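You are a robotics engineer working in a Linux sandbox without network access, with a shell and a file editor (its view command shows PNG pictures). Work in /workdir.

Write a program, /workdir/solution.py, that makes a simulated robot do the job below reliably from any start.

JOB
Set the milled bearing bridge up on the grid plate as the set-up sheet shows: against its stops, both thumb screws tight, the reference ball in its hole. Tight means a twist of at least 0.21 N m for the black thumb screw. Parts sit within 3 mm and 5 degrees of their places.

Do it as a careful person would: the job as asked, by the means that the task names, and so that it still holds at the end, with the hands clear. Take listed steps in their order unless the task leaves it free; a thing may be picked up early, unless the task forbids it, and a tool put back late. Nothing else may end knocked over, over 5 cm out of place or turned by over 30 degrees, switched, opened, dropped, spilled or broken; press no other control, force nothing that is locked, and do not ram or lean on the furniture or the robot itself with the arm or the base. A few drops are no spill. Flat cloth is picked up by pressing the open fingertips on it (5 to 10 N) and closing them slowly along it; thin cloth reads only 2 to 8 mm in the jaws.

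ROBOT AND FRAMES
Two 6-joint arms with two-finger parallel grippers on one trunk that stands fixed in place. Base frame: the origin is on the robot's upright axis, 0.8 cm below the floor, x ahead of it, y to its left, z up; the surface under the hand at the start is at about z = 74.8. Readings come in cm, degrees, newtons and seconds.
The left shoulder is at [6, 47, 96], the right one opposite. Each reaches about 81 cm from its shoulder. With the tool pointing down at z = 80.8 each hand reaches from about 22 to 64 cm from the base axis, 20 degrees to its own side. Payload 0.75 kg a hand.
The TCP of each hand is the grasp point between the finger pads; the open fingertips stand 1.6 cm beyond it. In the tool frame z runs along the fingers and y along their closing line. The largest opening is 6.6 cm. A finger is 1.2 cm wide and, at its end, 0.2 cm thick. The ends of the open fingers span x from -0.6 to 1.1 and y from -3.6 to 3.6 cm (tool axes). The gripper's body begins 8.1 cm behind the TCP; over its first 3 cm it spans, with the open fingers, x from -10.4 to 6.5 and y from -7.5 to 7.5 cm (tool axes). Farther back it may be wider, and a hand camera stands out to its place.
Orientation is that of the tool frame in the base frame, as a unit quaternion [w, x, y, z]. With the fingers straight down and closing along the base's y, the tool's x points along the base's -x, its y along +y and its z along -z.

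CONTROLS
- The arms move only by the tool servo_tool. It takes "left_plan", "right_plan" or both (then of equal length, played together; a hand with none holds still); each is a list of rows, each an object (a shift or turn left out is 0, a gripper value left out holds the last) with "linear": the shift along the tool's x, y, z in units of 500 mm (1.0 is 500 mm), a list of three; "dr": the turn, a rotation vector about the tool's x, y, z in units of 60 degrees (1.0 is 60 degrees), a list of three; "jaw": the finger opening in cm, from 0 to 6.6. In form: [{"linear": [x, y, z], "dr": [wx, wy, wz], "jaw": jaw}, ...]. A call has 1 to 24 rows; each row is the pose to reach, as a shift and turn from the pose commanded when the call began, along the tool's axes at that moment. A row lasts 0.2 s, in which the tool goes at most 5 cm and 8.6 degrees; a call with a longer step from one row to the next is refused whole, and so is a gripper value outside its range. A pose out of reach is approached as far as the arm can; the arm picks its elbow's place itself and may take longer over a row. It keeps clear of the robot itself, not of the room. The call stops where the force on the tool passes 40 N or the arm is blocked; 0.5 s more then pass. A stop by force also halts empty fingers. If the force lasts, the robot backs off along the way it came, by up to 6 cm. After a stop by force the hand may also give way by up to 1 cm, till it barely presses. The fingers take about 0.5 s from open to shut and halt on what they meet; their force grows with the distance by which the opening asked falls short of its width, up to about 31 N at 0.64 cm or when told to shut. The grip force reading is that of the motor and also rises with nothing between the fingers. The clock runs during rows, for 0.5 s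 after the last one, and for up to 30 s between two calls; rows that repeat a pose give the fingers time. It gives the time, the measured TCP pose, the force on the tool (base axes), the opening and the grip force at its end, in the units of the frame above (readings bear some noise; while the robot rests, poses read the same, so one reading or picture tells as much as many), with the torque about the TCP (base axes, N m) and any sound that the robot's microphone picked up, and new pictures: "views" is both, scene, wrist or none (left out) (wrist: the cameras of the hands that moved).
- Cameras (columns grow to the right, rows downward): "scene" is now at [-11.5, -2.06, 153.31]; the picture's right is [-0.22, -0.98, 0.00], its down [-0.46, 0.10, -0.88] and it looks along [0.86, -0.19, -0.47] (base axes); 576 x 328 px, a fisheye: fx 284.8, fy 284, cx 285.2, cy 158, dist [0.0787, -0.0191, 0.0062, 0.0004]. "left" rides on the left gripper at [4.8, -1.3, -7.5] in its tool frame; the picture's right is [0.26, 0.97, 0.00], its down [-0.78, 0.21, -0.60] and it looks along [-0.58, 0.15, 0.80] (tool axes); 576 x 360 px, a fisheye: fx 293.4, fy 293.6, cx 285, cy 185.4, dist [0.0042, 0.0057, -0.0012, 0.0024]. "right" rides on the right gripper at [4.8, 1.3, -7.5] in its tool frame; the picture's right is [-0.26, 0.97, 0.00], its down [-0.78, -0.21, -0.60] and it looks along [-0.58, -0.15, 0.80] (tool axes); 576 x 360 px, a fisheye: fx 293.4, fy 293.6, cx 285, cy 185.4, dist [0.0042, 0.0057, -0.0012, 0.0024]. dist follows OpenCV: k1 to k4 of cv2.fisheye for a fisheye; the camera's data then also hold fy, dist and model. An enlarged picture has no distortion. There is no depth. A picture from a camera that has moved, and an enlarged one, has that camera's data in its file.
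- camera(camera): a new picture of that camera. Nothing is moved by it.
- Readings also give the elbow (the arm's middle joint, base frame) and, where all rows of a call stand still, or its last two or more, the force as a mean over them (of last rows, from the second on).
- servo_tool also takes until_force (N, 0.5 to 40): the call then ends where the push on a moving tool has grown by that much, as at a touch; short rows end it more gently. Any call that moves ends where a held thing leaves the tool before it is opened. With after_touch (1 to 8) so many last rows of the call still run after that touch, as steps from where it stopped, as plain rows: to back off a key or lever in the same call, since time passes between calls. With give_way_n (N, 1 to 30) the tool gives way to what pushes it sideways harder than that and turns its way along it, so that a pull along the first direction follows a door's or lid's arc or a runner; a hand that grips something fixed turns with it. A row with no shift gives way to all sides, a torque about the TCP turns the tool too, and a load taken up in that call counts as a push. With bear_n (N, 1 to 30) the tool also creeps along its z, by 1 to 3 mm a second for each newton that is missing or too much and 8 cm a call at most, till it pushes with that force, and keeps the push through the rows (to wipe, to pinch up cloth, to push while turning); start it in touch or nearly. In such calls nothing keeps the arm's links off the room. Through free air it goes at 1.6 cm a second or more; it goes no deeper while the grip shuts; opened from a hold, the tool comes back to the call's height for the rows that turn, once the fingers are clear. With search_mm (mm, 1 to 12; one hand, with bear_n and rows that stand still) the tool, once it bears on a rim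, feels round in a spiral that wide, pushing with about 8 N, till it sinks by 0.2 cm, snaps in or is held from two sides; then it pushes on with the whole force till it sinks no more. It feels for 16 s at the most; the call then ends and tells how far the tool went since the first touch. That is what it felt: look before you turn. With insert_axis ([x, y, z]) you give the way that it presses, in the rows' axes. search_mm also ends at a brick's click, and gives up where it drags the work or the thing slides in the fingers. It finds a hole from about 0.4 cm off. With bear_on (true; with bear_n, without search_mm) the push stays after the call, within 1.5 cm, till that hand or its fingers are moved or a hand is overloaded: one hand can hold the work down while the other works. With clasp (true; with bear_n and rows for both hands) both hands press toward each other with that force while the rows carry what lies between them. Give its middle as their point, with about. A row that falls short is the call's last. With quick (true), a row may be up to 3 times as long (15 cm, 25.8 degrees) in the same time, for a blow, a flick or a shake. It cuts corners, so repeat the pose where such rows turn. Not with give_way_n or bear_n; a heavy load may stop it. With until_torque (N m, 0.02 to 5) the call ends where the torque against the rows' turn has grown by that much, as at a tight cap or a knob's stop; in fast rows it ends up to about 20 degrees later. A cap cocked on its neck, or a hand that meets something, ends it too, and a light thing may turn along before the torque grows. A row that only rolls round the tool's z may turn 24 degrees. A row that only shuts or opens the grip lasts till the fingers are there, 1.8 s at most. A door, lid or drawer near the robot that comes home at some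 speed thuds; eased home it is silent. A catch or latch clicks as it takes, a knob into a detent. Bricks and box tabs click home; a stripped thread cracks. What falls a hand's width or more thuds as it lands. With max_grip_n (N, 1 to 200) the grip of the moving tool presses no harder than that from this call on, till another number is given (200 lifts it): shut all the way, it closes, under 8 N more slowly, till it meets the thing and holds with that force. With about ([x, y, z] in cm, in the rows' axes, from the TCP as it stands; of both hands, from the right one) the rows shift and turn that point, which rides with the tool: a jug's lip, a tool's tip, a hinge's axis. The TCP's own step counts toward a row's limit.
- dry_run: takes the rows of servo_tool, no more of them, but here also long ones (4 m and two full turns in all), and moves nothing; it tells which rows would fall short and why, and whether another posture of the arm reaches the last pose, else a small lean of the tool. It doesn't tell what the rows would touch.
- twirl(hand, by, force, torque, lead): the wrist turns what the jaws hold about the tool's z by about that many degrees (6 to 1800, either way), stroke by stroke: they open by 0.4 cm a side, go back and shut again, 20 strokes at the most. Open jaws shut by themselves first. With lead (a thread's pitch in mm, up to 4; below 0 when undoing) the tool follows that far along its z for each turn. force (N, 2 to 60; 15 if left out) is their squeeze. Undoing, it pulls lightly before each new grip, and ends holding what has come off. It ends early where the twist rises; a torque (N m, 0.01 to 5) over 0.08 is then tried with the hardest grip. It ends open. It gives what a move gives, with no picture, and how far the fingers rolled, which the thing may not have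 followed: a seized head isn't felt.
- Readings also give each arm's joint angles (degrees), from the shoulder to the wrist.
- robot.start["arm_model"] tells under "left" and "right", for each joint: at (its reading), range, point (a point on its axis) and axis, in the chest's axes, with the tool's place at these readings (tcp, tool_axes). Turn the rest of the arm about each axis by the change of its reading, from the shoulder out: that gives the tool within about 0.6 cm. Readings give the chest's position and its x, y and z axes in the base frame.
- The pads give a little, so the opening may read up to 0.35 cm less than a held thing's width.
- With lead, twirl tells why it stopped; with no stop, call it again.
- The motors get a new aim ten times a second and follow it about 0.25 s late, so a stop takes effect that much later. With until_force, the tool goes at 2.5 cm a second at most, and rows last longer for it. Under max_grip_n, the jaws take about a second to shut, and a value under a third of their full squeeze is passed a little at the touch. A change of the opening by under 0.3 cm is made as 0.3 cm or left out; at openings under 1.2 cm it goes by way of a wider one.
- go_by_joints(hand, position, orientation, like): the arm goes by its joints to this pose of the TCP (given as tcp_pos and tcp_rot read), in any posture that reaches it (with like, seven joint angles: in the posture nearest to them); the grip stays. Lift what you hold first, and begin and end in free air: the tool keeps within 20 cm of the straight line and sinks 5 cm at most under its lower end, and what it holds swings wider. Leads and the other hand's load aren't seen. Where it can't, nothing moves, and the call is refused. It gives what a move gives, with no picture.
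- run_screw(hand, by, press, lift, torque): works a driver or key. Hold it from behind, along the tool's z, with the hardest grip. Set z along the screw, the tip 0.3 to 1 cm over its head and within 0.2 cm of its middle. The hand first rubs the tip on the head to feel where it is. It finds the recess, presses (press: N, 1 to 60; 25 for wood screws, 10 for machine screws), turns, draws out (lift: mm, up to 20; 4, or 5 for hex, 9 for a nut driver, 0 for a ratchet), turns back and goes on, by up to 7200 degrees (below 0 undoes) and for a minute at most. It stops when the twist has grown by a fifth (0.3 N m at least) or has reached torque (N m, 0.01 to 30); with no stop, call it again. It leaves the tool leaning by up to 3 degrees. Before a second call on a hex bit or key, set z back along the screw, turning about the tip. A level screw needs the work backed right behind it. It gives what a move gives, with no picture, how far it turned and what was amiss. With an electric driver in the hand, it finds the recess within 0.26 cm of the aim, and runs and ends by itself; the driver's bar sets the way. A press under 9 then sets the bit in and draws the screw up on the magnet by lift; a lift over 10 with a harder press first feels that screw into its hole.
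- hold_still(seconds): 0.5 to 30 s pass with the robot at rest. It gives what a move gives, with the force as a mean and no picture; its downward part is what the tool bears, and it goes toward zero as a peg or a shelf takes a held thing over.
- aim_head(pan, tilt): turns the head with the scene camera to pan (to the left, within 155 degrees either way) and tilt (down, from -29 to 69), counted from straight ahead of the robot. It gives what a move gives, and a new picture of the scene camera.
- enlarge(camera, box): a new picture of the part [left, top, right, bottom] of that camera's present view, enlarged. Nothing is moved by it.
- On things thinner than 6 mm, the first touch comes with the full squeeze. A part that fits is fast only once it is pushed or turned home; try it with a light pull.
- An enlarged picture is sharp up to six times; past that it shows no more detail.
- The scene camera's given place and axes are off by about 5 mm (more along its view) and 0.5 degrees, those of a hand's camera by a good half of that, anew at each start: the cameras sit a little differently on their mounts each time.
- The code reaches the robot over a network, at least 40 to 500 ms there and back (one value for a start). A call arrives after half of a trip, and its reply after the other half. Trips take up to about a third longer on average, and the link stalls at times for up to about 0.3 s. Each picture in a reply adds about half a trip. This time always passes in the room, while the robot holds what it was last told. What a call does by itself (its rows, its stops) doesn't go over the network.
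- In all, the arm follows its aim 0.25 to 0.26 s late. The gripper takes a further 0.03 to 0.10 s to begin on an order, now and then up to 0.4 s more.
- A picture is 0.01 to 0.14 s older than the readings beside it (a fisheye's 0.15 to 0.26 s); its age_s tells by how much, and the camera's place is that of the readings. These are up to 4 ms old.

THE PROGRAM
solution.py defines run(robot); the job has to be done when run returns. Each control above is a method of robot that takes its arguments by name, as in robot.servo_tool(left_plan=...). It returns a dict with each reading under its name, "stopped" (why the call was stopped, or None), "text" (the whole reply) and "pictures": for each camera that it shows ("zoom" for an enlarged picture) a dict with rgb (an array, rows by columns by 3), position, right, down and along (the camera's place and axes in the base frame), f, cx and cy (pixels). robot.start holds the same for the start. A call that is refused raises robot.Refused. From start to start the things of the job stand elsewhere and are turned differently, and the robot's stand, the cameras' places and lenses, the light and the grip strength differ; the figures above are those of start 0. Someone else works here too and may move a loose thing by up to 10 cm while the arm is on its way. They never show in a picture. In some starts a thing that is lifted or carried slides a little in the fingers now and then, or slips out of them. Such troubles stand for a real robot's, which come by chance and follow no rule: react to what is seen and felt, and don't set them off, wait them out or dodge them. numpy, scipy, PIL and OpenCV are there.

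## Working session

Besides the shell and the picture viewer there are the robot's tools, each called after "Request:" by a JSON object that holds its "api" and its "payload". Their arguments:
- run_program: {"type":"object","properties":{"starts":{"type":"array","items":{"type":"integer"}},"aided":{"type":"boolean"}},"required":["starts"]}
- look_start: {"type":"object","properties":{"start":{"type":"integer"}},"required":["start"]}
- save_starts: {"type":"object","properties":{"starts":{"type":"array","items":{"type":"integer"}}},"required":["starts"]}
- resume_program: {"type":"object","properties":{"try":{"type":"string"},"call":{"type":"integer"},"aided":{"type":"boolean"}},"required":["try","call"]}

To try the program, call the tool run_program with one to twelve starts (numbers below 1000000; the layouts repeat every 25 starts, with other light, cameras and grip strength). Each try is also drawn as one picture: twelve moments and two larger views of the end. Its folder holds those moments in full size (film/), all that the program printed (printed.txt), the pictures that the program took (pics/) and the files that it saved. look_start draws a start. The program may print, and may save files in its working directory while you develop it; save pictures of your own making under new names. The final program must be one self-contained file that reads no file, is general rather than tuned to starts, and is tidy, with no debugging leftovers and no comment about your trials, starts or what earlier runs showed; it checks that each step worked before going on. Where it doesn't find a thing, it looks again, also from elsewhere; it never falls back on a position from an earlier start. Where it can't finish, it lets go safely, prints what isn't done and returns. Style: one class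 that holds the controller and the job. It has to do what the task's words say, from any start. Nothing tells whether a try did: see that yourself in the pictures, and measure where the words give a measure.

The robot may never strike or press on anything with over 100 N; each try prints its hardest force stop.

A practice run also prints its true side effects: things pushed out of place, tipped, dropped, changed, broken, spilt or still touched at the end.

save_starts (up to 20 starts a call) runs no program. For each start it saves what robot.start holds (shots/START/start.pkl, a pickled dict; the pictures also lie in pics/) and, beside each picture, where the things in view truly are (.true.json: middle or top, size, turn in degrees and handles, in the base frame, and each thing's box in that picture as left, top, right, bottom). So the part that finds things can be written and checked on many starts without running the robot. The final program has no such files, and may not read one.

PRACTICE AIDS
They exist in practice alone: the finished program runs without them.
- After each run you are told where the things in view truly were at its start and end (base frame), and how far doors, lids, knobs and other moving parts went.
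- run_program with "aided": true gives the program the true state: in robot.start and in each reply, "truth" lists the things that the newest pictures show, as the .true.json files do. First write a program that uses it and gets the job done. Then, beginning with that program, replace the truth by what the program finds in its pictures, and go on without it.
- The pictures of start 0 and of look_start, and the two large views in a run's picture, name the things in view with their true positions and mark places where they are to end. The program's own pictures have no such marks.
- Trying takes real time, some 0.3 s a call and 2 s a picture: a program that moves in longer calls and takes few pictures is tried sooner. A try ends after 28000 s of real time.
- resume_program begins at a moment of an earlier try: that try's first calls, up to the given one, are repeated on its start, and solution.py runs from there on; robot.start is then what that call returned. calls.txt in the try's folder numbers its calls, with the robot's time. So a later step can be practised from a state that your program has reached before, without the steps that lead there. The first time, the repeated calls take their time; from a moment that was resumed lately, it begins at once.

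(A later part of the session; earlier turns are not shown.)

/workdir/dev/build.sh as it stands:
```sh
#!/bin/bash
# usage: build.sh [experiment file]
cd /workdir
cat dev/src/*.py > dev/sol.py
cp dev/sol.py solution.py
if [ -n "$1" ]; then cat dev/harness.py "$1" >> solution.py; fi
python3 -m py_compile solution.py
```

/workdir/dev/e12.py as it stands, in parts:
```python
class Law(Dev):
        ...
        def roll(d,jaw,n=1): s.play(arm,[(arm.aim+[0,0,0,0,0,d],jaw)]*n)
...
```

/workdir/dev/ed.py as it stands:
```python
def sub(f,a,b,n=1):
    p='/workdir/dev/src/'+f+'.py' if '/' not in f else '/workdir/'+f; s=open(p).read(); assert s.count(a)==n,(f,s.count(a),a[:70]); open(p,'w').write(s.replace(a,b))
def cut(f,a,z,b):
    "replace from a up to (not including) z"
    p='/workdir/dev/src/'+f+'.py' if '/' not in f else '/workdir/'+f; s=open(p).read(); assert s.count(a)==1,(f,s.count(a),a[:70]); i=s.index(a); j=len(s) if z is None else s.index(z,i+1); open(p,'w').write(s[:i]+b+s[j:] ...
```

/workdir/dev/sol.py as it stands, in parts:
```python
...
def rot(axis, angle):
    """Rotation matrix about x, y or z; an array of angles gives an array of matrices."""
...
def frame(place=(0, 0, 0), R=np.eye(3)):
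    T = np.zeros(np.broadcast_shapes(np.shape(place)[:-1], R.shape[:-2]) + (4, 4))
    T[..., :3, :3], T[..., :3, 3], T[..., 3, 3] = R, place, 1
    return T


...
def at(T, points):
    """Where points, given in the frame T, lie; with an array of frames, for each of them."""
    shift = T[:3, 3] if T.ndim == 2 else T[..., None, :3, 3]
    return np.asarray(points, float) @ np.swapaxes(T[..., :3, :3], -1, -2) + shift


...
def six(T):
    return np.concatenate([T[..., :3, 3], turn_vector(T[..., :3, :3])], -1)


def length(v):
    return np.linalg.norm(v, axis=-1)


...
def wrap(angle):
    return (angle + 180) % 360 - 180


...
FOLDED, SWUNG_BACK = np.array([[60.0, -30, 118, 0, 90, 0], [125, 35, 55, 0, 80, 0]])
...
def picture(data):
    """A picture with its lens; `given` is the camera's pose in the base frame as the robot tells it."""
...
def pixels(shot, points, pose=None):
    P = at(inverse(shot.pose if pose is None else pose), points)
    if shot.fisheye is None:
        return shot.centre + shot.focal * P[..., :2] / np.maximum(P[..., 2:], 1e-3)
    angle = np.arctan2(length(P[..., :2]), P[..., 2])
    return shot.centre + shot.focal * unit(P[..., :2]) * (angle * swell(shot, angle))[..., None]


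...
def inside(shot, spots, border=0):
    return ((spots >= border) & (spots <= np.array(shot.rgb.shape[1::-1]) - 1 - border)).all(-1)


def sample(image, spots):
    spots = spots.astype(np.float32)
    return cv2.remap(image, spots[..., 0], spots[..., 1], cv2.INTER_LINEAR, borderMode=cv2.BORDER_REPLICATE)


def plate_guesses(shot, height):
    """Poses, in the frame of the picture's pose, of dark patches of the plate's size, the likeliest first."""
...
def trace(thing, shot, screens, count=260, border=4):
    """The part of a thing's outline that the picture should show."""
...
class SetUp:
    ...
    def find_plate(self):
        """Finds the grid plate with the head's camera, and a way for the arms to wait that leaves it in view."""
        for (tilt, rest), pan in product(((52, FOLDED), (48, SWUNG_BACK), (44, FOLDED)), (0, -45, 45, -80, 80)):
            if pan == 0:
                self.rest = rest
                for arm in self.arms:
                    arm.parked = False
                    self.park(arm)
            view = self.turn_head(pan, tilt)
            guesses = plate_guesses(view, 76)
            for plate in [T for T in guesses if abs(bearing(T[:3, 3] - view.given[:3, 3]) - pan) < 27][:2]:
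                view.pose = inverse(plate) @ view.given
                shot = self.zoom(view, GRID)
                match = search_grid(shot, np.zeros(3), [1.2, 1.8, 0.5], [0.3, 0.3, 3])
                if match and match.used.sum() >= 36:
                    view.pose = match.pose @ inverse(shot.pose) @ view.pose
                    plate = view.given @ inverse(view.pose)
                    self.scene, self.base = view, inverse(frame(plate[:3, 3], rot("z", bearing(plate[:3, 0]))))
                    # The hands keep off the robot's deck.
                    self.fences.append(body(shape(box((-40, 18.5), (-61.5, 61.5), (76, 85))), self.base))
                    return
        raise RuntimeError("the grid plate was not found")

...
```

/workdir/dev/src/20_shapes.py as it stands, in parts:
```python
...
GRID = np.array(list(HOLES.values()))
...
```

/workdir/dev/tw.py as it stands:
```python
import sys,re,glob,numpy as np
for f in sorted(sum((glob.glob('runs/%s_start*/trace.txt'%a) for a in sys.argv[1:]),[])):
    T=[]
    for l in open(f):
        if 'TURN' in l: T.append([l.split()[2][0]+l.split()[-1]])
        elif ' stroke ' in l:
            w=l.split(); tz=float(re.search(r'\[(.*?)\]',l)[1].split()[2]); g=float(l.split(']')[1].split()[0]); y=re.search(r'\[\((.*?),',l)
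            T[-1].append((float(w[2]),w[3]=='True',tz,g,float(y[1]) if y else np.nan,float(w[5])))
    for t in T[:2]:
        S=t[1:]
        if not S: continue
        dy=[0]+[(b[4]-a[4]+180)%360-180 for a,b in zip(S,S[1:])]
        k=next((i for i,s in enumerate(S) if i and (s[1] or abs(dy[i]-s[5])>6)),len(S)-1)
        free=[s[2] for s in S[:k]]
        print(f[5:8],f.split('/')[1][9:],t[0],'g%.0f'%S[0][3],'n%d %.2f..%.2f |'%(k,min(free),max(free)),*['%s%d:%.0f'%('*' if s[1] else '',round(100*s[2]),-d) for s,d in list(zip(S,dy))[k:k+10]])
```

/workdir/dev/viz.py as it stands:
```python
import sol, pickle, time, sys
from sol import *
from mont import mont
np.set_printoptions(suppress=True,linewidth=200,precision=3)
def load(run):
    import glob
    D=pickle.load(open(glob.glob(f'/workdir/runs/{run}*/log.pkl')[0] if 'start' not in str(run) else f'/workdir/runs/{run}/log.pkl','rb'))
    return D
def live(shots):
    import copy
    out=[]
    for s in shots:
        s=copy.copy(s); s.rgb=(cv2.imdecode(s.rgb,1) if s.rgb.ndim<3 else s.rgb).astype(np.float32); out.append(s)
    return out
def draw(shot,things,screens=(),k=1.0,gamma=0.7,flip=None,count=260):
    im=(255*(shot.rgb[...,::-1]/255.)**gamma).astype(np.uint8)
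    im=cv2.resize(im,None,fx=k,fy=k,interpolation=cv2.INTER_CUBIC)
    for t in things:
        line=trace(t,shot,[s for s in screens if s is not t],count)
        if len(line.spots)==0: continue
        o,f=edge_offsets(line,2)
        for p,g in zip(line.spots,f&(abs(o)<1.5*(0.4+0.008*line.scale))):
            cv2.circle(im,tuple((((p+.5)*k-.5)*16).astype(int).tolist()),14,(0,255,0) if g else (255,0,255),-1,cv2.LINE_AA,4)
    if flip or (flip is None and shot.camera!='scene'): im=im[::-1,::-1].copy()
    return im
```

View /workdir/runs/063_start236/film.png

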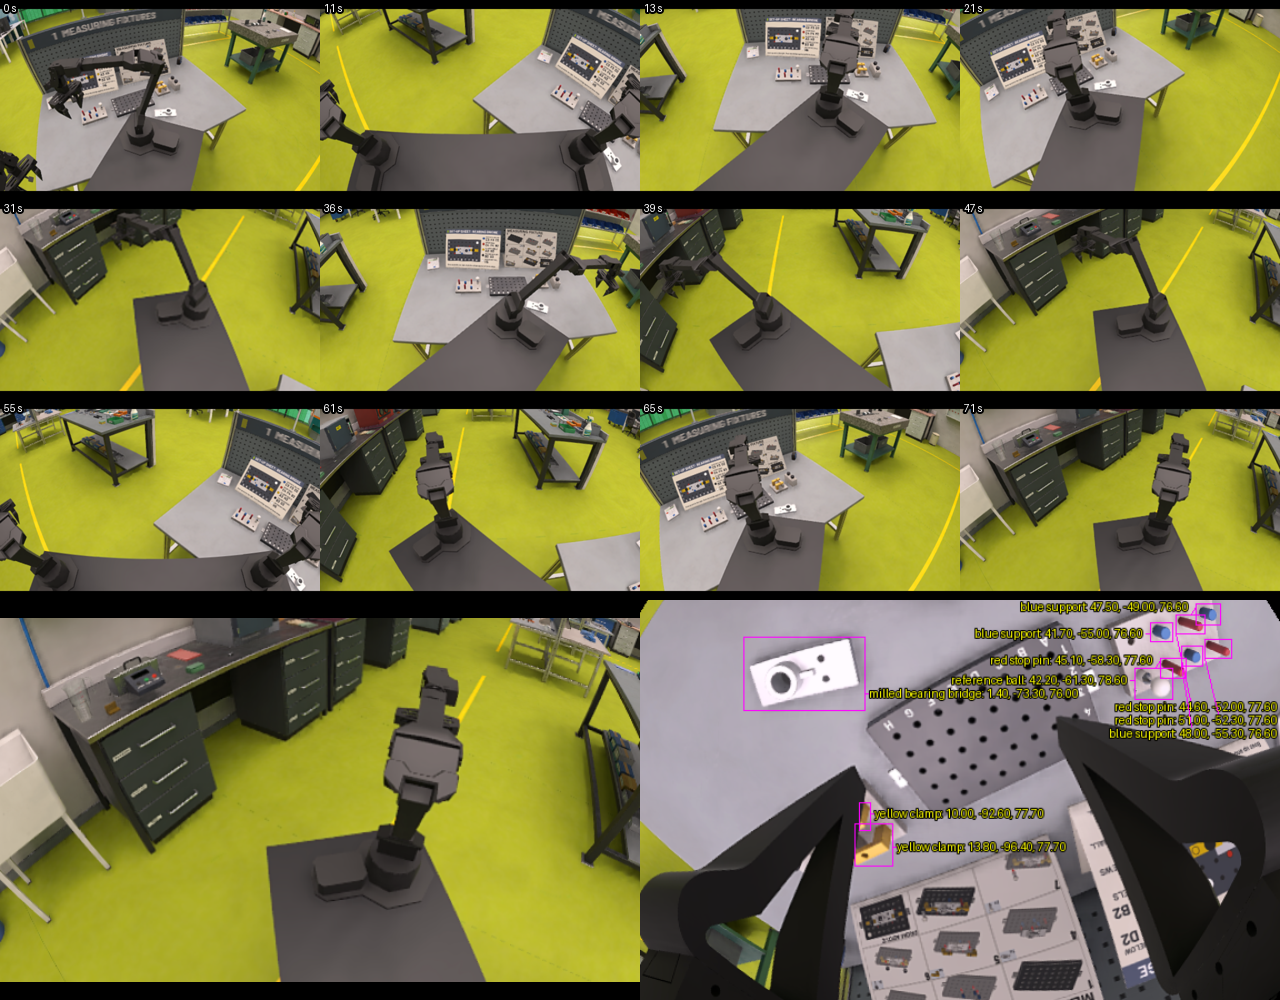

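```bash
cd /workdir && cat runs/063_start236/calls.txt | awk '{printf "%s:%s ",$1,$4}'; echo; ls runs/063_start236/pics/*.png | xargs -n1 basename | tr '\n' ' '; echo; sed -n 48,140p dev/src/30_vision.py; cat dev/mont.py
```

```text
1:go_by_joints 2:go_by_joints 3:go_by_joints 4:go_by_joints 5:aim_head 6:aim_head 7:enlarge 8:enlarge 9:aim_head 10:enlarge 11:enlarge 12:aim_head 13:enlarge 14:enlarge 15:aim_head 16:enlarge 17:enlarge 18:go_by_joints 19:go_by_joints 20:aim_head 21:aim_head 22:enlarge 23:enlarge 24:aim_head 25:enlarge 26:aim_head 27:enlarge 28:aim_head 29:enlarge 30:go_by_joints 31:go_by_joints 32:aim_head 33:aim_head 34:enlarge 35:enlarge 36:aim_head 37:enlarge 38:enlarge 39:aim_head 40:enlarge 41:enlarge 42:aim_head 43:enlarge 
000_left.png 000_right.png 000_scene.png 006_scene.png 007_scene.png 008_zoom.png 009_zoom.png 010_scene.png 011_zoom.png 012_zoom.png 013_scene.png 014_zoom.png 015_zoom.png 016_scene.png 017_zoom.png 018_zoom.png 022_scene.png 023_scene.png 024_zoom.png 025_zoom.png 026_scene.png 027_zoom.png 028_scene.png 029_zoom.png 030_scene.png 031_zoom.png 035_scene.png 036_scene.png 037_zoom.png 038_zoom.png 039_scene.png 040_zoom.png 041_zoom.png 042_scene.png 043_zoom.png 044_zoom.png 045_scene.png 046_zoom.png 
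    return cv2.remap(image, spots[..., 0], spots[..., 1], cv2.INTER_LINEAR, borderMode=cv2.BORDER_REPLICATE)


def plate_guesses(shot, height):
    """Poses, in the frame of the picture's pose, of dark patches of the plate's size, the likeliest first."""
    grey = np.log(shot.rgb.mean(2) + 10)
    steps = np.arange(-110.0, 111)
    level = np.stack(np.meshgrid(steps, steps, [height]), -1)[:, :, 0]
    found = []
    for yaw in range(0, 180, 5):
        points = level @ rot("z", yaw).T
        spots = pixels(shot, points)
        top = sample(grey, spots)
        within, ends, flanks = (cv2.blur(top, size) for size in ((23, 15), (2, 15), (23, 2)))
        around = np.min([np.roll(ends, 16, 1), np.roll(ends, -16, 1), np.roll(flanks, 11, 0), np.roll(flanks, -11, 0)], 0)
        contrast = around - within - np.sqrt(np.abs(cv2.blur(top * top, (23, 15)) - within**2))
        peaks = (contrast == cv2.dilate(contrast, np.ones((21, 21)))) & (contrast > 0)
        peaks &= inside(shot, spots, 15) & (length(points[..., :2]) < 95)
        found += [(merit, place, yaw) for merit, place in zip(contrast[peaks], points[peaks])]
    guesses = []
    for _, place, yaw in sorted(found, key=lambda entry: -entry[0]):
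        if all(length(place - other[:3, 3]) > 10 for other in guesses):
            guesses.append(frame(place, rot("z", yaw if rot("z", yaw)[:, 1] @ place > 0 else yaw + 180)))
    return guesses


def dark_spots(shot):
    """Middles and areas of the small patches that are much darker than all round them."""
    grey = cv2.GaussianBlur(shot.rgb.mean(2), (0, 0), 0.7)
    ground = cv2.morphologyEx(cv2.morphologyEx(grey, cv2.MORPH_OPEN, np.ones((7, 7))), cv2.MORPH_CLOSE, np.ones((45, 45)))
    depth = np.clip((0.62 - grey / (ground + 1)) / 0.3, 0, 1)
    count, labels, stats, _ = cv2.connectedComponentsWithStats((depth > 0).astype(np.uint8))
    rows, columns = np.indices(grey.shape)
    area, across, down = (np.bincount(labels.ravel(), (depth * w).ravel(), count) for w in (1, columns, rows))
    whole = inside(shot, stats[:, :2], 1) & inside(shot, stats[:, :2] + stats[:, 2:4] - 1, 1)
    keep = whole & (area > 4) & (area < 3000)
    return np.c_[across, down][keep] / area[keep, None], area[keep]


def grid_view(shot, pose):
    """For a camera at this pose: the point that each hole's dark part centres on, and its area in pixels."""
    away = GRID - pose[:3, 3]
    steep = np.maximum(-away[:, 2], 1e-3) / length(away[:, :2])
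    level = unit(away * [1, 1, 0])
    near, far = np.minimum(CHAMFER / steep, CHAMFER), CHAMFER / steep
    points = GRID - level * ((near + far) / 2)[:, None]
    spots = pixels(shot, points, pose)
    a = pixels(shot, points + level * np.maximum(BORE + (near - far) / 2, 0)[:, None], pose) - spots
    b = pixels(shot, points + np.cross(level, [0, 0, BORE]), pose) - spots
    area = np.pi * np.abs(a[:, 0] * b[:, 1] - a[:, 1] * b[:, 0])
    return points, spots, np.where((steep > 0.27) & inside(shot, spots, 3), area, 0)


def match_grid(shot, spots, areas, pose, tolerances):
    """Refines a camera pose on the plate's holes. Gives the pose, how sure it is, and the holes matched."""
    if len(spots) < 4:
        return None
    for tolerance in tolerances:
        points, expected, area = grid_view(shot, pose)
        apart = length(expected[:, None] - spots)
        misfit = np.abs(np.sqrt(areas) - np.sqrt(area)[:, None]) > 1.2 + (0.08 + 0.02 * tolerance) * np.sqrt(areas)
        apart[misfit | (area[:, None] < 8)] = np.inf
        partner = apart.argmin(1)
        used = (apart.min(1) < tolerance) & (apart.argmin(0)[partner] == np.arange(len(GRID)))
        if used.sum() < 4:
            return None
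        fit = least_squares(lambda x: np.r_[(pixels(shot, points[used], pose @ nudge(x)) - spots[partner[used]]).ravel(),
                                            0.2 * x], np.zeros(6), loss="soft_l1", f_scale=0.4)
        pose = pose @ nudge(fit.x)
    error = np.sqrt(np.mean(fit.fun[:-6] ** 2))
    return Record(pose=pose, used=used, error=error, spread=inverse(fit.jac.T @ fit.jac) * max(error, 0.25) ** 2)


def search_grid(shot, pivot, shift, swing):
    """Matches the grid from many guesses round the picture's rough pose and gives the best match.

    Most of the grid also fits one hole farther each way; the holes that should then show plainly tell which is right.
    """
    def merit(match):
        hidden = hidden_by(shot.screens, shot.pose[:3, 3], at(shot.pose @ inverse(match.pose), GRID), 0.1)
        missing = (grid_view(shot, match.pose)[2] > 25) & ~hidden & ~match.used
        return match.used.sum() - 0.5 * missing.sum() - 4 * match.error

    spots, areas = dark_spots(shot)
    errors = np.random.default_rng(0).normal(size=(60, 6)) * np.r_[shift, swing]
    guesses = [frame(pivot) @ nudge(error * min(k / 8, 1)) @ frame(-pivot) @ shot.pose for k, error in enumerate(errors)]
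    best, record = None, 0
    while guesses and record < 36:
        match = match_grid(shot, spots, areas, guesses.pop(0), (16, 9, 5, 2))
        if match and merit(match) > record + 0.5:
            best, record = match, merit(match)
            guesses[:0] = [frame(step) @ best.pose for step in product((0, 3, -3), (0, 3, -3), (0,))]
    return best
import sys, cv2, numpy as np
def mont(files, cols, out, scale=1.0, label=True):
    ims=[]
    for f in files:
        im=cv2.imread(f) if isinstance(f,str) else f
        if scale!=1: im=cv2.resize(im,None,fx=scale,fy=scale,interpolation=cv2.INTER_CUBIC if scale>1 else cv2.INTER_AREA)
        if label and isinstance(f,str): cv2.putText(im,f[-32:],(3,12),0,0.4,(0,0,255),1)
        ims.append(im)
    h=max(i.shape[0] for i in ims); w=max(i.shape[1] for i in ims)
    rows=(len(ims)+cols-1)//cols
    M=np.zeros((rows*h,cols*w,3),np.uint8)
    for k,i in enumerate(ims):
        M[(k//cols)*h:(k//cols)*h+i.shape[0],(k%cols)*w:(k%cols)*w+i.shape[1]]=i
    cv2.imwrite(out,M)
if __name__=='__main__':
    mont(sys.argv[4:],int(sys.argv[1]),sys.argv[3],float(sys.argv[2]))
```

```bash
cd /workdir/runs/063_start236/pics && python3 /workdir/dev/mont.py 3 0.75 /tmp/m.png 023_scene.png 024_zoom.png 025_zoom.png 000_scene.png 029_zoom.png 028_scene.png; python3 - <<'E'
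import cv2
m=cv2.imread('/tmp/m.png'); print(m.shape)
E
cat 024_zoom.json | head -c 600; sed -n 3,36p /workdir/dev/src/30_vision.py
```

```text
(864, 1296, 3)
{"position": [-14.96, -5.74, 150.22], "right": [-0.7075, -0.7067, 0.0], "down": [-0.5251, 0.5256, -0.6693], "along": [0.473, -0.4735, -0.743], "f": 1587.7, "cx": -49.2, "cy": 0.9, "age_s": 0.233}
def picture(data):
    """A picture with its lens; `given` is the camera's pose in the base frame as the robot tells it."""
    U, _, V = np.linalg.svd(np.array([data["right"], data["down"], data["along"]]).T)
    return Record(rgb=np.asarray(data["rgb"], np.float32), given=frame(data["position"], U @ V), pose=None,
                  focal=np.array([data["f"], data.get("fy", data["f"])]),
                  centre=np.array([data["cx"], data["cy"]]),
                  fisheye=np.array(data["dist"]) if data.get("model") == "fisheye" else None, screens=[])


def swell(shot, angle):
    return 1 + sum(k * angle ** (2 * n + 2) for n, k in enumerate(shot.fisheye))


def pixels(shot, points, pose=None):
    P = at(inverse(shot.pose if pose is None else pose), points)
    if shot.fisheye is None:
        return shot.centre + shot.focal * P[..., :2] / np.maximum(P[..., 2:], 1e-3)
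    angle = np.arctan2(length(P[..., :2]), P[..., 2])
    return shot.centre + shot.focal * unit(P[..., :2]) * (angle * swell(shot, angle))[..., None]


def rays(shot, spots):
    flat = (np.asarray(spots, float) - shot.centre) / shot.focal
    if shot.fisheye is None:
        angle = np.arctan(length(flat))
    else:
        angle = length(flat)
        for _ in range(8):
            angle = length(flat) / swell(shot, angle)
    return np.concatenate([unit(flat) * np.sin(angle)[..., None], np.cos(angle)[..., None]], -1) @ shot.pose[:3, :3].T


def on_level(shot, spots, height):
```

View /tmp/m.png

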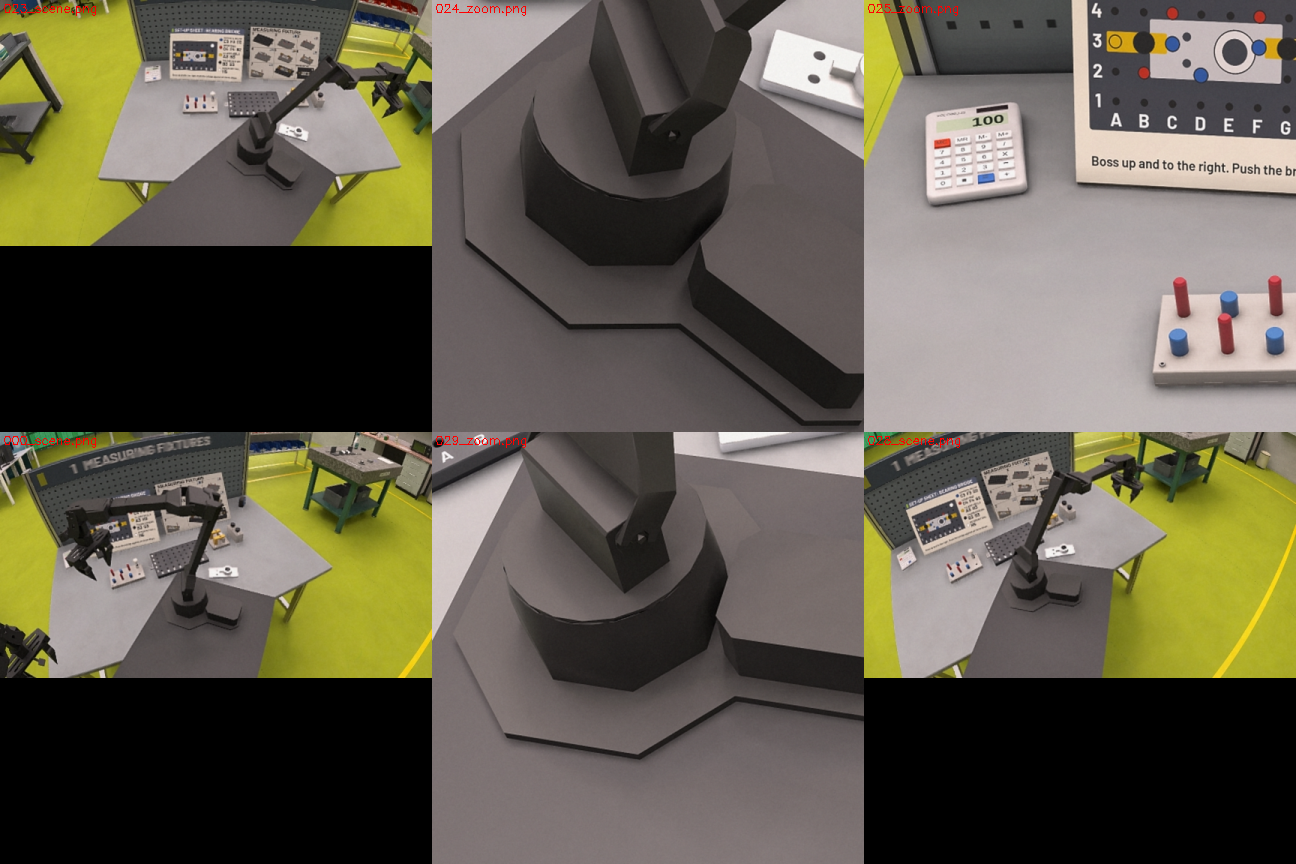

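```bash
cd /workdir/dev && cat > an16.py <<'E'
from viz import *
import json,glob,os
def shot_of(f):
    d=json.load(open(f[:-4]+'.json')); d['rgb']=cv2.imread(f)[...,::-1]; s=picture(d); s.pose=s.given; return s
if __name__=='__main__':
  P=frame([26.4,-75.5,76],rot('z',-134))
  for n in ('023','028','007','010'):
    s=shot_of(f'../runs/063_start236/pics/{n}_scene.png')
    print(n,[six(T)[[0,1,5]].round().tolist() for T in plate_guesses(s,76)[:6]])
    g=np.log(s.rgb.mean(2)+10)
    def m(xs,ys): v=sample(g,pixels(s,at(P,np.stack(np.meshgrid(xs,ys,[0.]),-1)[:,:,0]))); return round(float(v.mean()),2),round(float(v.std()),2)
    X,Y=np.arange(-11.,12),np.arange(-7.,8)
    print('  in',m(X,Y),'ends',m([-16.,-17],Y),m([16.,15],Y),'flanks',m(X,[-11.,-12]),m(X,[11.,10]))
E
python3 an16.py; cat pg.py | head -30
```

```text
023 [[6.0, -52.0, 135.0], [66.0, -54.0, -165.0]]
  in (4.64, 0.17) ends (5.09, 0.03) (4.54, 0.51) flanks (4.37, 0.39) (5.13, 0.02)
028 [[6.0, -49.0, 140.0]]
  in (4.6, 0.19) ends (5.1, 0.03) (4.29, 0.52) flanks (4.21, 0.46) (5.12, 0.02)
007 [[9.0, -54.0, 105.0], [23.0, -80.0, 145.0]]
  in (4.26, 0.44) ends (5.07, 0.04) (4.82, 0.4) flanks (4.38, 0.59) (4.21, 0.82)
010 [[10.0, 55.0, 60.0], [22.0, 89.0, -75.0]]
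  in (5.21, 0.14) ends (5.15, 0.3) (5.21, 0.0) flanks (5.0, 0.33) (5.21, 0.0)
import sys,json,glob; sys.path.insert(0,'dev')
from viz import *
def pic(path):
    d=json.load(open(path.replace('.png','.json'))); d['rgb']=cv2.imread(path)[...,::-1]; s=picture(d); s.pose=s.given; s.camera='scene'; return s
if __name__=='__main__':
  for f in sorted(glob.glob('runs/0[12]*/pics/003_scene.png')):
    s=pic(f); g=plate_guesses(s,75.5)
    print(f[5:18],[tuple(six(x)[[0,1,5]].round().astype(int).tolist()) for x in g[:5]])
```

```bash
cd /workdir/dev && cat > an17.py <<'E'
from an16 import *
import re
from multiprocessing import Pool
def guesses2(shot,height):
    grey=np.log(shot.rgb.mean(2)+10)
    dots=cv2.GaussianBlur(cv2.morphologyEx(grey,cv2.MORPH_BLACKHAT,np.ones((5,5))).clip(0,0.4),(0,0),0.8)
    steps=np.arange(-110.0,111)
    level=np.stack(np.meshgrid(steps,steps,[height]),-1)[:,:,0]
    phases=level[...,:2]@np.array([[1,0,1,1],[0,1,1,-1]])*2*np.pi/3
    found=[]
    for yaw in range(0,180,4):
        points=level@rot('z',yaw).T
        spots=pixels(shot,points)
        top=sample(dots,spots)[...,None]
        merit=np.hypot(*(cv2.blur(top*wave(phases),(24,15)) for wave in (np.cos,np.sin))).prod(2)**.25
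        peaks=(merit==cv2.dilate(merit,np.ones((21,21))))&inside(shot,spots,15)&(length(points[...,:2])<95)
        found+=[(m,p,yaw) for m,p in zip(merit[peaks],points[peaks])]
    out=[]
    for m,p,yaw in sorted(found,key=lambda e:-e[0]):
        if all(length(p-o[1])>10 for o in out): out.append((m,p,yaw))
        if len(out)>3: break
    return out
J=[];seen=set()
for d in sorted(glob.glob('../runs/0[456]*'),reverse=True):
    n=d.split('start')[1]
    if n in seen or not os.path.exists(d+'/trace.txt'): continue
    m=re.search(r'^plate \[([^\]]*)\]',open(d+'/trace.txt').read(),re.M)
    fs=[f for f in sorted(glob.glob(d+'/pics/*_scene.png')) if not f.endswith('000_scene.png')]
    if m and fs: seen.add(n); J.append((fs[-1],np.array(m[1].split(),float)))
J+=[(f'../runs/063_start236/pics/{n}_scene.png',np.array([26.4,-75.5,76,0,0,-134])) for n in ('023','028','007')]
def one(j):
    f,P=j; s=shot_of(f); t=time.time(); g=guesses2(s,76); t=time.time()-t; o=plate_guesses(s,76)
    ok=[length(p[:2]-P[:2])<5 and abs(wrap(2*(y-P[5])))<14 for m,p,y in g]; k=ok.index(True) if any(ok) else -1
    oo=[length(T[:2,3]-P[:2])<5 for T in o]
    return f[8:20]+f[-14:-10],k,(oo.index(True) if any(oo) else -1),round(g[k][0]*1000),round(max(m for (m,_,_),b in zip(g,ok) if not b)*1000),((g[k][1]-P[:3])@rot('z',P[5]))[:2].round(1).tolist(),round(float(wrap(2*(g[k][2]-P[5]))/2),1),round(t,1)
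if __name__=='__main__':
    R=Pool(4).map(one,J); print(len(R))
    for r in sorted(R,key=lambda r:r[3]/max(r[4],1))[:10]+R[-3:]: print(*r)
    G=[r for r in R if r[1]==0]; print(len(G),np.abs([r[5] for r in G]).max(0),np.abs([r[6] for r in G]).max(),'old first',sum(r[2]==0 for r in R))
E
python3 an17.py
```

```text
68
055_start347/005 -1 0 6 16 [-23.8, -1.5] 43.7 1.8
063_start236/023 -1 -1 5 13 [-28.3, 1.3] -46.0 1.1
063_start236/007 -1 -1 5 11 [-60.2, -48.6] -2.0 0.9
054_start329/005 0 0 15 8 [-0.5, -3.6] -1.6 1.7
054_start325/005 0 0 14 7 [-2.0, 0.4] -0.4 1.8
051_start328/006 0 0 16 8 [-2.5, -2.1] 1.2 1.8
050_start308/005 0 0 14 7 [-4.2, -2.3] -2.0 1.6
050_start312/006 0 0 17 8 [-2.1, -0.5] 0.7 1.7
059_start230/005 0 0 15 7 [0.1, -2.6] 1.5 1.6
055_start341/003 0 0 15 7 [0.4, -1.8] -1.7 1.7
063_start236/023 -1 -1 5 13 [-28.3, 1.3] -46.0 1.1
063_start236/028 0 -1 14 6 [-0.5, -1.6] -2.0 0.8
063_start236/007 -1 -1 5 11 [-60.2, -48.6] -2.0 0.9
65 [4.2 3.6] 2.5 old first 64
```

```bash
cd /workdir/dev && python3 - <<'E'
s=open('an17.py').read()
a=s.index('def guesses2'); b=s.index('    out=[]')
s=s[:a]+'''def guesses2(shot,height):
    grey = np.log(shot.rgb.mean(2) + 10)
    steps = np.arange(-110.0, 111)
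    level = np.stack(np.meshgrid(steps, steps, [height]), -1)[:, :, 0]
    found = []
    for yaw in range(0, 180, 5):
        points = level @ rot("z", yaw).T
        spots = pixels(shot, points)
        top = sample(grey, spots)
        within, ends, flanks = (cv2.blur(top, size) for size in ((23, 15), (3, 7), (11, 3)))
        rims = [np.roll(strip, signs * outer, (1, 0)) - np.maximum(np.roll(strip, signs * inner, (1, 0)), within)
                for strip, outer, inner in ((ends, (15, 4), (12, 4)), (flanks, (7, 11), (7, 7)))
                for signs in np.array(list(product((1, -1), (1, -1))))]
        merit = np.sort(rims, 0)[A:B].clip(0).mean(0) - C*np.sqrt(np.abs(cv2.blur(top * top, (23, 15)) - within**2))
        peaks=(merit==cv2.dilate(merit,np.ones((21,21))))&inside(shot,spots,15)&(length(points[...,:2])<95)
        found+=[(m,p,yaw) for m,p in zip(merit[peaks],points[peaks])]
'''+s[b:]
s=s.replace('import re\n','import re\nA,B,C=int(sys.argv[1]),int(sys.argv[2]),float(sys.argv[3])\n').replace('[:10]+R[-3:]','[:6]+R[-3:-1]')
open('an18.py','w').write(s)
E
for p in "0 5 0.5" "0 6 1" "0 4 0.25"; do echo "== $p"; python3 an18.py $p; done
```

```text
== 0 5 0.5
68
063_start236/007 -1 -1 0 70 [-23.9, -48.1] -36.0 0.4
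055_start340/006 0 2 207 147 [-0.1, -1.8] -2.4 0.9
055_start345/006 0 0 373 220 [0.1, 0.7] 1.8 0.8
049_start301/006 0 0 222 121 [0.1, 0.2] -2.1 0.9
061_start333/005 0 0 259 131 [0.0, -1.1] 1.8 0.8
048_start203/006 0 0 285 139 [-0.6, -1.0] 1.8 0.9
063_start236/023 0 -1 54 20 [0.3, -0.1] -1.0 0.8
063_start236/028 0 -1 30 -1 [1.3, -4.0] -6.0 0.4
67 [1.3 4. ] 6.0 old first 64
== 0 6 1
68
063_start236/007 -1 -1 -7 8 [-51.6, -26.0] -26.0 0.4
063_start236/028 -1 -1 -6 23 [37.6, -88.4] -71.0 0.4
063_start236/023 1 -1 16 20 [0.3, -0.1] -1.0 0.5
058_start233/005 0 0 196 127 [-0.3, -0.9] 2.2 0.9
061_start333/005 0 0 196 101 [0.0, -1.1] 1.8 0.8
055_start340/006 0 2 133 59 [-0.1, -1.8] -2.4 0.9
063_start236/023 1 -1 16 20 [0.3, -0.1] -1.0 0.5
063_start236/028 -1 -1 -6 23 [37.6, -88.4] -71.0 0.4
65 [0.9 2.9] 4.7 old first 64
== 0 4 0.25
68
063_start236/007 -1 -1 15 145 [-116.6, -26.9] -56.0 0.5
063_start236/023 1 -1 58 85 [0.3, -1.7] 4.0 0.6
055_start340/006 0 2 232 194 [-0.2, -2.8] -2.4 0.9
063_start236/028 0 -1 96 78 [1.3, -4.0] -6.0 0.5
055_start345/006 0 0 395 270 [0.1, 0.7] 1.8 0.9
049_start301/006 0 0 237 160 [0.1, 0.2] -2.1 0.9
063_start236/023 1 -1 58 85 [0.3, -1.7] 4.0 0.6
063_start236/028 0 -1 96 78 [1.3, -4.0] -6.0 0.5
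66 [1.3 4. ] 6.0 old first 64
```

```bash
cd /workdir/dev && python3 - <<'E'
from ed import *
cut('30_vision','        within, ends, flanks =','        peaks = (contrast','''        within, ends, flanks = (cv2.blur(top, size) for size in ((23, 15), (3, 7), (11, 3)))
        rims = [np.roll(strip, signs * outer, (1, 0)) - np.maximum(np.roll(strip, signs * inner, (1, 0)), within)
                for strip, outer, inner in ((ends, (15, 4), (12, 4)), (flanks, (7, 11), (7, 7)))
                for signs in np.array(list(product((1, -1), (1, -1))))]
        contrast = np.sort(rims, 0)[:5].clip(0).mean(0) - np.sqrt(np.abs(cv2.blur(top * top, (23, 15)) - within**2)) / 2
''')
sub('30_vision','''of dark patches of the plate's size, the likeliest first."""''','''of dark patches of the plate's size, the likeliest first.

    The rim is judged in eight pieces, as an arm may hide some of them.
    """''')
sub('30_vision','''def search_grid(''','''def spans_grid(match):
    """Whether the matched holes reach all four sides of the grid."""
    places = GRID[match.used, :2]
    return all((places == side).sum(0).min() >= 2 for side in (GRID.min(0)[:2], GRID.max(0)[:2]))


def search_grid(''')
sub('60_see','''        for (tilt, rest), pan in product(((52, FOLDED), (48, SWUNG_BACK), (44, FOLDED)), (0, -45, 45, -80, 80)):''',
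'''        rounds = (52, FOLDED, 36), (48, SWUNG_BACK, 36), (44, FOLDED, 32), (42, SWUNG_BACK, 25), (50, FOLDED, 25)
        for (tilt, rest, holes), pan in product(rounds, (0, -45, 45, -80, 80)):''')
sub('60_see','match.used.sum() >= 36:','match.used.sum() >= holes and spans_grid(match):')
E
cd /workdir && bash dev/build.sh dev/e16.py
```

```text
(no output)
```

Request:
{"api": "run_program", "payload": {"starts": [236,11], "aided": true}}

```text
start 236: the program ran to its end; ended at 1181 s after 505 calls; force stops 0; side effects: none; picture: runs/064_start236/film.png
truly, at the start (base frame, cm): blue support middle [47.5, -49.0, 76.6], turned -134.0 degrees; red stop pin middle [44.6, -52.0, 77.6], turned -134.0 degrees; red stop pin middle [51.0, -52.3, 77.6], turned -134.0 degrees; reference ball middle [42.2, -61.3, 78.6], turned -134.0 degrees; milled bearing bridge middle [1.4, -73.3, 76.0], turned -158.0 degrees; yellow clamp middle [10.0, -92.6, 77.7], turned -134.0 degrees; yellow clamp middle [13.8, -96.4, 77.7], turned -134.0 degrees
truly, at the end (base frame, cm): red stop pin middle [29.4, -68.1, 77.8], turned -166.0 degrees; reference ball middle [23.3, -87.2, 78.8], turned 177.0 degrees; milled bearing bridge middle [25.9, -75.1, 80.0], turned -134.0 degrees; yellow clamp middle [32.0, -69.6, 77.9], turned -135.0 degrees; yellow clamp middle [20.6, -81.4, 77.9], turned 44.0 degrees; black thumb screw middle [31.6, -70.2, 79.3], turned -87.0 degrees; black thumb screw middle [21.1, -80.9, 79.3], turned -123.0 degrees

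start 11: the program ran to its end; ended at 1029 s after 498 calls; force stops 0; side effects: none; picture: runs/064_start11/film.png
truly, at the start (base frame, cm): blue support middle [54.6, -48.9, 76.5], turned -134.0 degrees; red stop pin middle [51.7, -51.9, 77.5], turned -134.0 degrees; reference ball middle [49.2, -61.3, 78.5], turned -134.0 degrees; milled bearing bridge middle [8.4, -73.2, 75.9], turned -158.0 degrees; yellow clamp middle [17.1, -92.5, 77.6], turned -134.0 degrees; yellow clamp middle [20.9, -96.3, 77.6], turned -134.0 degrees; black thumb screw middle [9.1, -100.7, 78.4], turned -134.0 degrees; black thumb screw middle [13.0, -104.4, 78.4], turned -134.0 degrees; leaflet middle [40.2, -112.2, 87.5], turned -137.0 degrees
truly, at the end (base frame, cm): reference ball middle [30.3, -87.1, 78.7], turned -178.0 degrees; milled bearing bridge middle [33.0, -75.0, 79.8], turned -133.0 degrees; yellow clamp middle [39.2, -69.6, 77.8], turned -133.0 degrees; yellow clamp middle [27.6, -81.3, 77.8], turned 47.0 degrees; black thumb screw middle [38.6, -70.1, 79.2], turned -99.0 degrees; black thumb screw middle [28.1, -80.8, 79.2], turned -97.0 degrees
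```

Request:
{"api": "save_starts", "payload": {"starts": [600,601,602,603,604,605,606,607,608,609,610,611,612,613,614,615,616,617,618,619]}}

```text
shots/600: start.pkl, pics/000_scene.true.json, pics/000_right.true.json, pics/000_left.true.json
shots/601: start.pkl, pics/000_scene.true.json, pics/000_right.true.json, pics/000_left.true.json
shots/602: start.pkl, pics/000_scene.true.json, pics/000_right.true.json, pics/000_left.true.json
shots/603: start.pkl, pics/000_scene.true.json, pics/000_right.true.json, pics/000_left.true.json
shots/604: start.pkl, pics/000_scene.true.json, pics/000_right.true.json, pics/000_left.true.json
shots/605: start.pkl, pics/000_scene.true.json, pics/000_right.true.json, pics/000_left.true.json
shots/606: start.pkl, pics/000_scene.true.json, pics/000_right.true.json, pics/000_left.true.json
shots/607: start.pkl, pics/000_scene.true.json, pics/000_right.true.json, pics/000_left.true.json
shots/608: start.pkl, pics/000_scene.true.json, pics/000_right.true.json, pics/000_left.true.json
shots/609: start.pkl, pics/000_scene.true.json, pics/000_right.true.json, pics/000_left.true.json
shots/610: start.pkl, pics/000_scene.true.json, pics/000_right.true.json, pics/000_left.true.json
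shots/611: start.pkl, pics/000_scene.true.json, pics/000_right.true.json, pics/000_left.true.json
shots/612: start.pkl, pics/000_scene.true.json, pics/000_right.true.json, pics/000_left.true.json
shots/613: start.pkl, pics/000_scene.true.json, pics/000_right.true.json, pics/000_left.true.json
shots/614: start.pkl, pics/000_scene.true.json, pics/000_right.true.json, pics/000_left.true.json
shots/615: start.pkl, pics/000_scene.true.json, pics/000_right.true.json, pics/000_left.true.json
shots/616: start.pkl, pics/000_scene.true.json, pics/000_right.true.json, pics/000_left.true.json
shots/617: start.pkl, pics/000_scene.true.json, pics/000_right.true.json, pics/000_left.true.json
shots/618: start.pkl, pics/000_scene.true.json, pics/000_right.true.json, pics/000_left.true.json
shots/619: start.pkl, pics/000_scene.true.json, pics/000_right.true.json, pics/000_left.true.json
```

```bash
cd /workdir && bash dev/build.sh && for s in 236 11; do grep -E "TROUBLE|^plate" runs/064_start$s/trace.txt | cut -c1-150; grep -c CHECKP runs/064_start$s/trace.txt; done; python3 dev/tw.py 064 | cut -c1-200 | tail -8
```

```text
plate [  25.79  -75.55   76.02   -0.     -0.   -134.37] [0, 5]
13
plate [  32.22  -74.74   76.37   -0.     -0.   -134.5 ] [0, 6]
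13
064 11 r18 g21 n29 -0.09..0.18 | 18:48 19:-0 24:1 19:3 27:2 17:1 16:-0 24:1 31:2 27:3
064 11 r18 g21 n29 -0.06..0.13 | 16:42 11:1 17:1 18:3 17:1 7:1 16:1 16:1 14:1 17:-0
064 236 r5 g20 n25 -0.04..0.23 | 21:4 30:3 24:1 22:2 17:2 22:-0
064 236 r5 g20 n20 -0.06..0.09 | 17:60 17:3 22:3 10:5 23:3 15:1 13:1 22:-0 31:3 28:2
```

Request:
{"api": "save_starts", "payload": {"starts": [620,621,622,623,624,625,626,627,628,629,630,631,632,633,634,635,636,637,638,639]}}

```text
shots/620: start.pkl, pics/000_scene.true.json, pics/000_right.true.json, pics/000_left.true.json
shots/621: start.pkl, pics/000_scene.true.json, pics/000_right.true.json, pics/000_left.true.json
shots/622: start.pkl, pics/000_scene.true.json, pics/000_right.true.json, pics/000_left.true.json
shots/623: start.pkl, pics/000_scene.true.json, pics/000_right.true.json, pics/000_left.true.json
shots/624: start.pkl, pics/000_scene.true.json, pics/000_right.true.json, pics/000_left.true.json
shots/625: start.pkl, pics/000_scene.true.json, pics/000_right.true.json, pics/000_left.true.json
shots/626: start.pkl, pics/000_scene.true.json, pics/000_right.true.json, pics/000_left.true.json
shots/627: start.pkl, pics/000_scene.true.json, pics/000_right.true.json, pics/000_left.true.json
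shots/628: start.pkl, pics/000_scene.true.json, pics/000_right.true.json, pics/000_left.true.json
shots/629: start.pkl, pics/000_scene.true.json, pics/000_right.true.json, pics/000_left.true.json
shots/630: start.pkl, pics/000_scene.true.json, pics/000_right.true.json, pics/000_left.true.json
shots/631: start.pkl, pics/000_scene.true.json, pics/000_right.true.json, pics/000_left.true.json
shots/632: start.pkl, pics/000_scene.true.json, pics/000_right.true.json, pics/000_left.true.json
shots/633: start.pkl, pics/000_scene.true.json, pics/000_right.true.json, pics/000_left.true.json
shots/634: start.pkl, pics/000_scene.true.json, pics/000_right.true.json, pics/000_left.true.json
shots/635: start.pkl, pics/000_scene.true.json, pics/000_right.true.json, pics/000_left.true.json
shots/636: start.pkl, pics/000_scene.true.json, pics/000_right.true.json, pics/000_left.true.json
shots/637: start.pkl, pics/000_scene.true.json, pics/000_right.true.json, pics/000_left.true.json
shots/638: start.pkl, pics/000_scene.true.json, pics/000_right.true.json, pics/000_left.true.json
shots/639: start.pkl, pics/000_scene.true.json, pics/000_right.true.json, pics/000_left.true.json
```

Request:
{"api": "save_starts", "payload": {"starts": [640,641,642,643,644,645,646,647,648,649,650,651,652,653,654,655,656,657,658,659]}}

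```text
shots/640: start.pkl, pics/000_scene.true.json, pics/000_right.true.json, pics/000_left.true.json
shots/641: start.pkl, pics/000_scene.true.json, pics/000_right.true.json, pics/000_left.true.json
shots/642: start.pkl, pics/000_scene.true.json, pics/000_right.true.json, pics/000_left.true.json
shots/643: start.pkl, pics/000_scene.true.json, pics/000_right.true.json, pics/000_left.true.json
shots/644: start.pkl, pics/000_scene.true.json, pics/000_right.true.json, pics/000_left.true.json
shots/645: start.pkl, pics/000_scene.true.json, pics/000_right.true.json, pics/000_left.true.json
shots/646: start.pkl, pics/000_scene.true.json, pics/000_right.true.json, pics/000_left.true.json
shots/647: start.pkl, pics/000_scene.true.json, pics/000_right.true.json, pics/000_left.true.json
shots/648: start.pkl, pics/000_scene.true.json, pics/000_right.true.json, pics/000_left.true.json
shots/649: start.pkl, pics/000_scene.true.json, pics/000_right.true.json, pics/000_left.true.json
shots/650: start.pkl, pics/000_scene.true.json, pics/000_right.true.json, pics/000_left.true.json
shots/651: start.pkl, pics/000_scene.true.json, pics/000_right.true.json, pics/000_left.true.json
shots/652: start.pkl, pics/000_scene.true.json, pics/000_right.true.json, pics/000_left.true.json
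shots/653: start.pkl, pics/000_scene.true.json, pics/000_right.true.json, pics/000_left.true.json
shots/654: start.pkl, pics/000_scene.true.json, pics/000_right.true.json, pics/000_left.true.json
shots/655: start.pkl, pics/000_scene.true.json, pics/000_right.true.json, pics/000_left.true.json
shots/656: start.pkl, pics/000_scene.true.json, pics/000_right.true.json, pics/000_left.true.json
shots/657: start.pkl, pics/000_scene.true.json, pics/000_right.true.json, pics/000_left.true.json
shots/658: start.pkl, pics/000_scene.true.json, pics/000_right.true.json, pics/000_left.true.json
shots/659: start.pkl, pics/000_scene.true.json, pics/000_right.true.json, pics/000_left.true.json
```

Request:
{"api": "save_starts", "payload": {"starts": [660,661,662,663,664,665,666,667,668,669,670,671,672,673,674,675,676,677,678,679]}}

```text
shots/660: start.pkl, pics/000_scene.true.json, pics/000_right.true.json, pics/000_left.true.json
shots/661: start.pkl, pics/000_scene.true.json, pics/000_right.true.json, pics/000_left.true.json
shots/662: start.pkl, pics/000_scene.true.json, pics/000_right.true.json, pics/000_left.true.json
shots/663: start.pkl, pics/000_scene.true.json, pics/000_right.true.json, pics/000_left.true.json
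shots/664: start.pkl, pics/000_scene.true.json, pics/000_right.true.json, pics/000_left.true.json
shots/665: start.pkl, pics/000_scene.true.json, pics/000_right.true.json, pics/000_left.true.json
shots/666: start.pkl, pics/000_scene.true.json, pics/000_right.true.json, pics/000_left.true.json
shots/667: start.pkl, pics/000_scene.true.json, pics/000_right.true.json, pics/000_left.true.json
shots/668: start.pkl, pics/000_scene.true.json, pics/000_right.true.json, pics/000_left.true.json
shots/669: start.pkl, pics/000_scene.true.json, pics/000_right.true.json, pics/000_left.true.json
shots/670: start.pkl, pics/000_scene.true.json, pics/000_right.true.json, pics/000_left.true.json
shots/671: start.pkl, pics/000_scene.true.json, pics/000_right.true.json, pics/000_left.true.json
shots/672: start.pkl, pics/000_scene.true.json, pics/000_right.true.json, pics/000_left.true.json
shots/673: start.pkl, pics/000_scene.true.json, pics/000_right.true.json, pics/000_left.true.json
shots/674: start.pkl, pics/000_scene.true.json, pics/000_right.true.json, pics/000_left.true.json
shots/675: start.pkl, pics/000_scene.true.json, pics/000_right.true.json, pics/000_left.true.json
shots/676: start.pkl, pics/000_scene.true.json, pics/000_right.true.json, pics/000_left.true.json
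shots/677: start.pkl, pics/000_scene.true.json, pics/000_right.true.json, pics/000_left.true.json
shots/678: start.pkl, pics/000_scene.true.json, pics/000_right.true.json, pics/000_left.true.json
shots/679: start.pkl, pics/000_scene.true.json, pics/000_right.true.json, pics/000_left.true.json
```

Request:
{"api": "save_starts", "payload": {"starts": [680,681,682,683,684,685,686,687,688,689,690,691,692,693,694,695,696,697,698,699]}}

```text
shots/680: start.pkl, pics/000_scene.true.json, pics/000_right.true.json, pics/000_left.true.json
shots/681: start.pkl, pics/000_scene.true.json, pics/000_right.true.json, pics/000_left.true.json
shots/682: start.pkl, pics/000_scene.true.json, pics/000_right.true.json, pics/000_left.true.json
shots/683: start.pkl, pics/000_scene.true.json, pics/000_right.true.json, pics/000_left.true.json
shots/684: start.pkl, pics/000_scene.true.json, pics/000_right.true.json, pics/000_left.true.json
shots/685: start.pkl, pics/000_scene.true.json, pics/000_right.true.json, pics/000_left.true.json
shots/686: start.pkl, pics/000_scene.true.json, pics/000_right.true.json, pics/000_left.true.json
shots/687: start.pkl, pics/000_scene.true.json, pics/000_right.true.json, pics/000_left.true.json
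shots/688: start.pkl, pics/000_scene.true.json, pics/000_right.true.json, pics/000_left.true.json
shots/689: start.pkl, pics/000_scene.true.json, pics/000_right.true.json, pics/000_left.true.json
shots/690: start.pkl, pics/000_scene.true.json, pics/000_right.true.json, pics/000_left.true.json
shots/691: start.pkl, pics/000_scene.true.json, pics/000_right.true.json, pics/000_left.true.json
shots/692: start.pkl, pics/000_scene.true.json, pics/000_right.true.json, pics/000_left.true.json
shots/693: start.pkl, pics/000_scene.true.json, pics/000_right.true.json, pics/000_left.true.json
shots/694: start.pkl, pics/000_scene.true.json, pics/000_right.true.json, pics/000_left.true.json
shots/695: start.pkl, pics/000_scene.true.json, pics/000_right.true.json, pics/000_left.true.json
shots/696: start.pkl, pics/000_scene.true.json, pics/000_right.true.json, pics/000_left.true.json
shots/697: start.pkl, pics/000_scene.true.json, pics/000_right.true.json, pics/000_left.true.json
shots/698: start.pkl, pics/000_scene.true.json, pics/000_right.true.json, pics/000_left.true.json
shots/699: start.pkl, pics/000_scene.true.json, pics/000_right.true.json, pics/000_left.true.json
```

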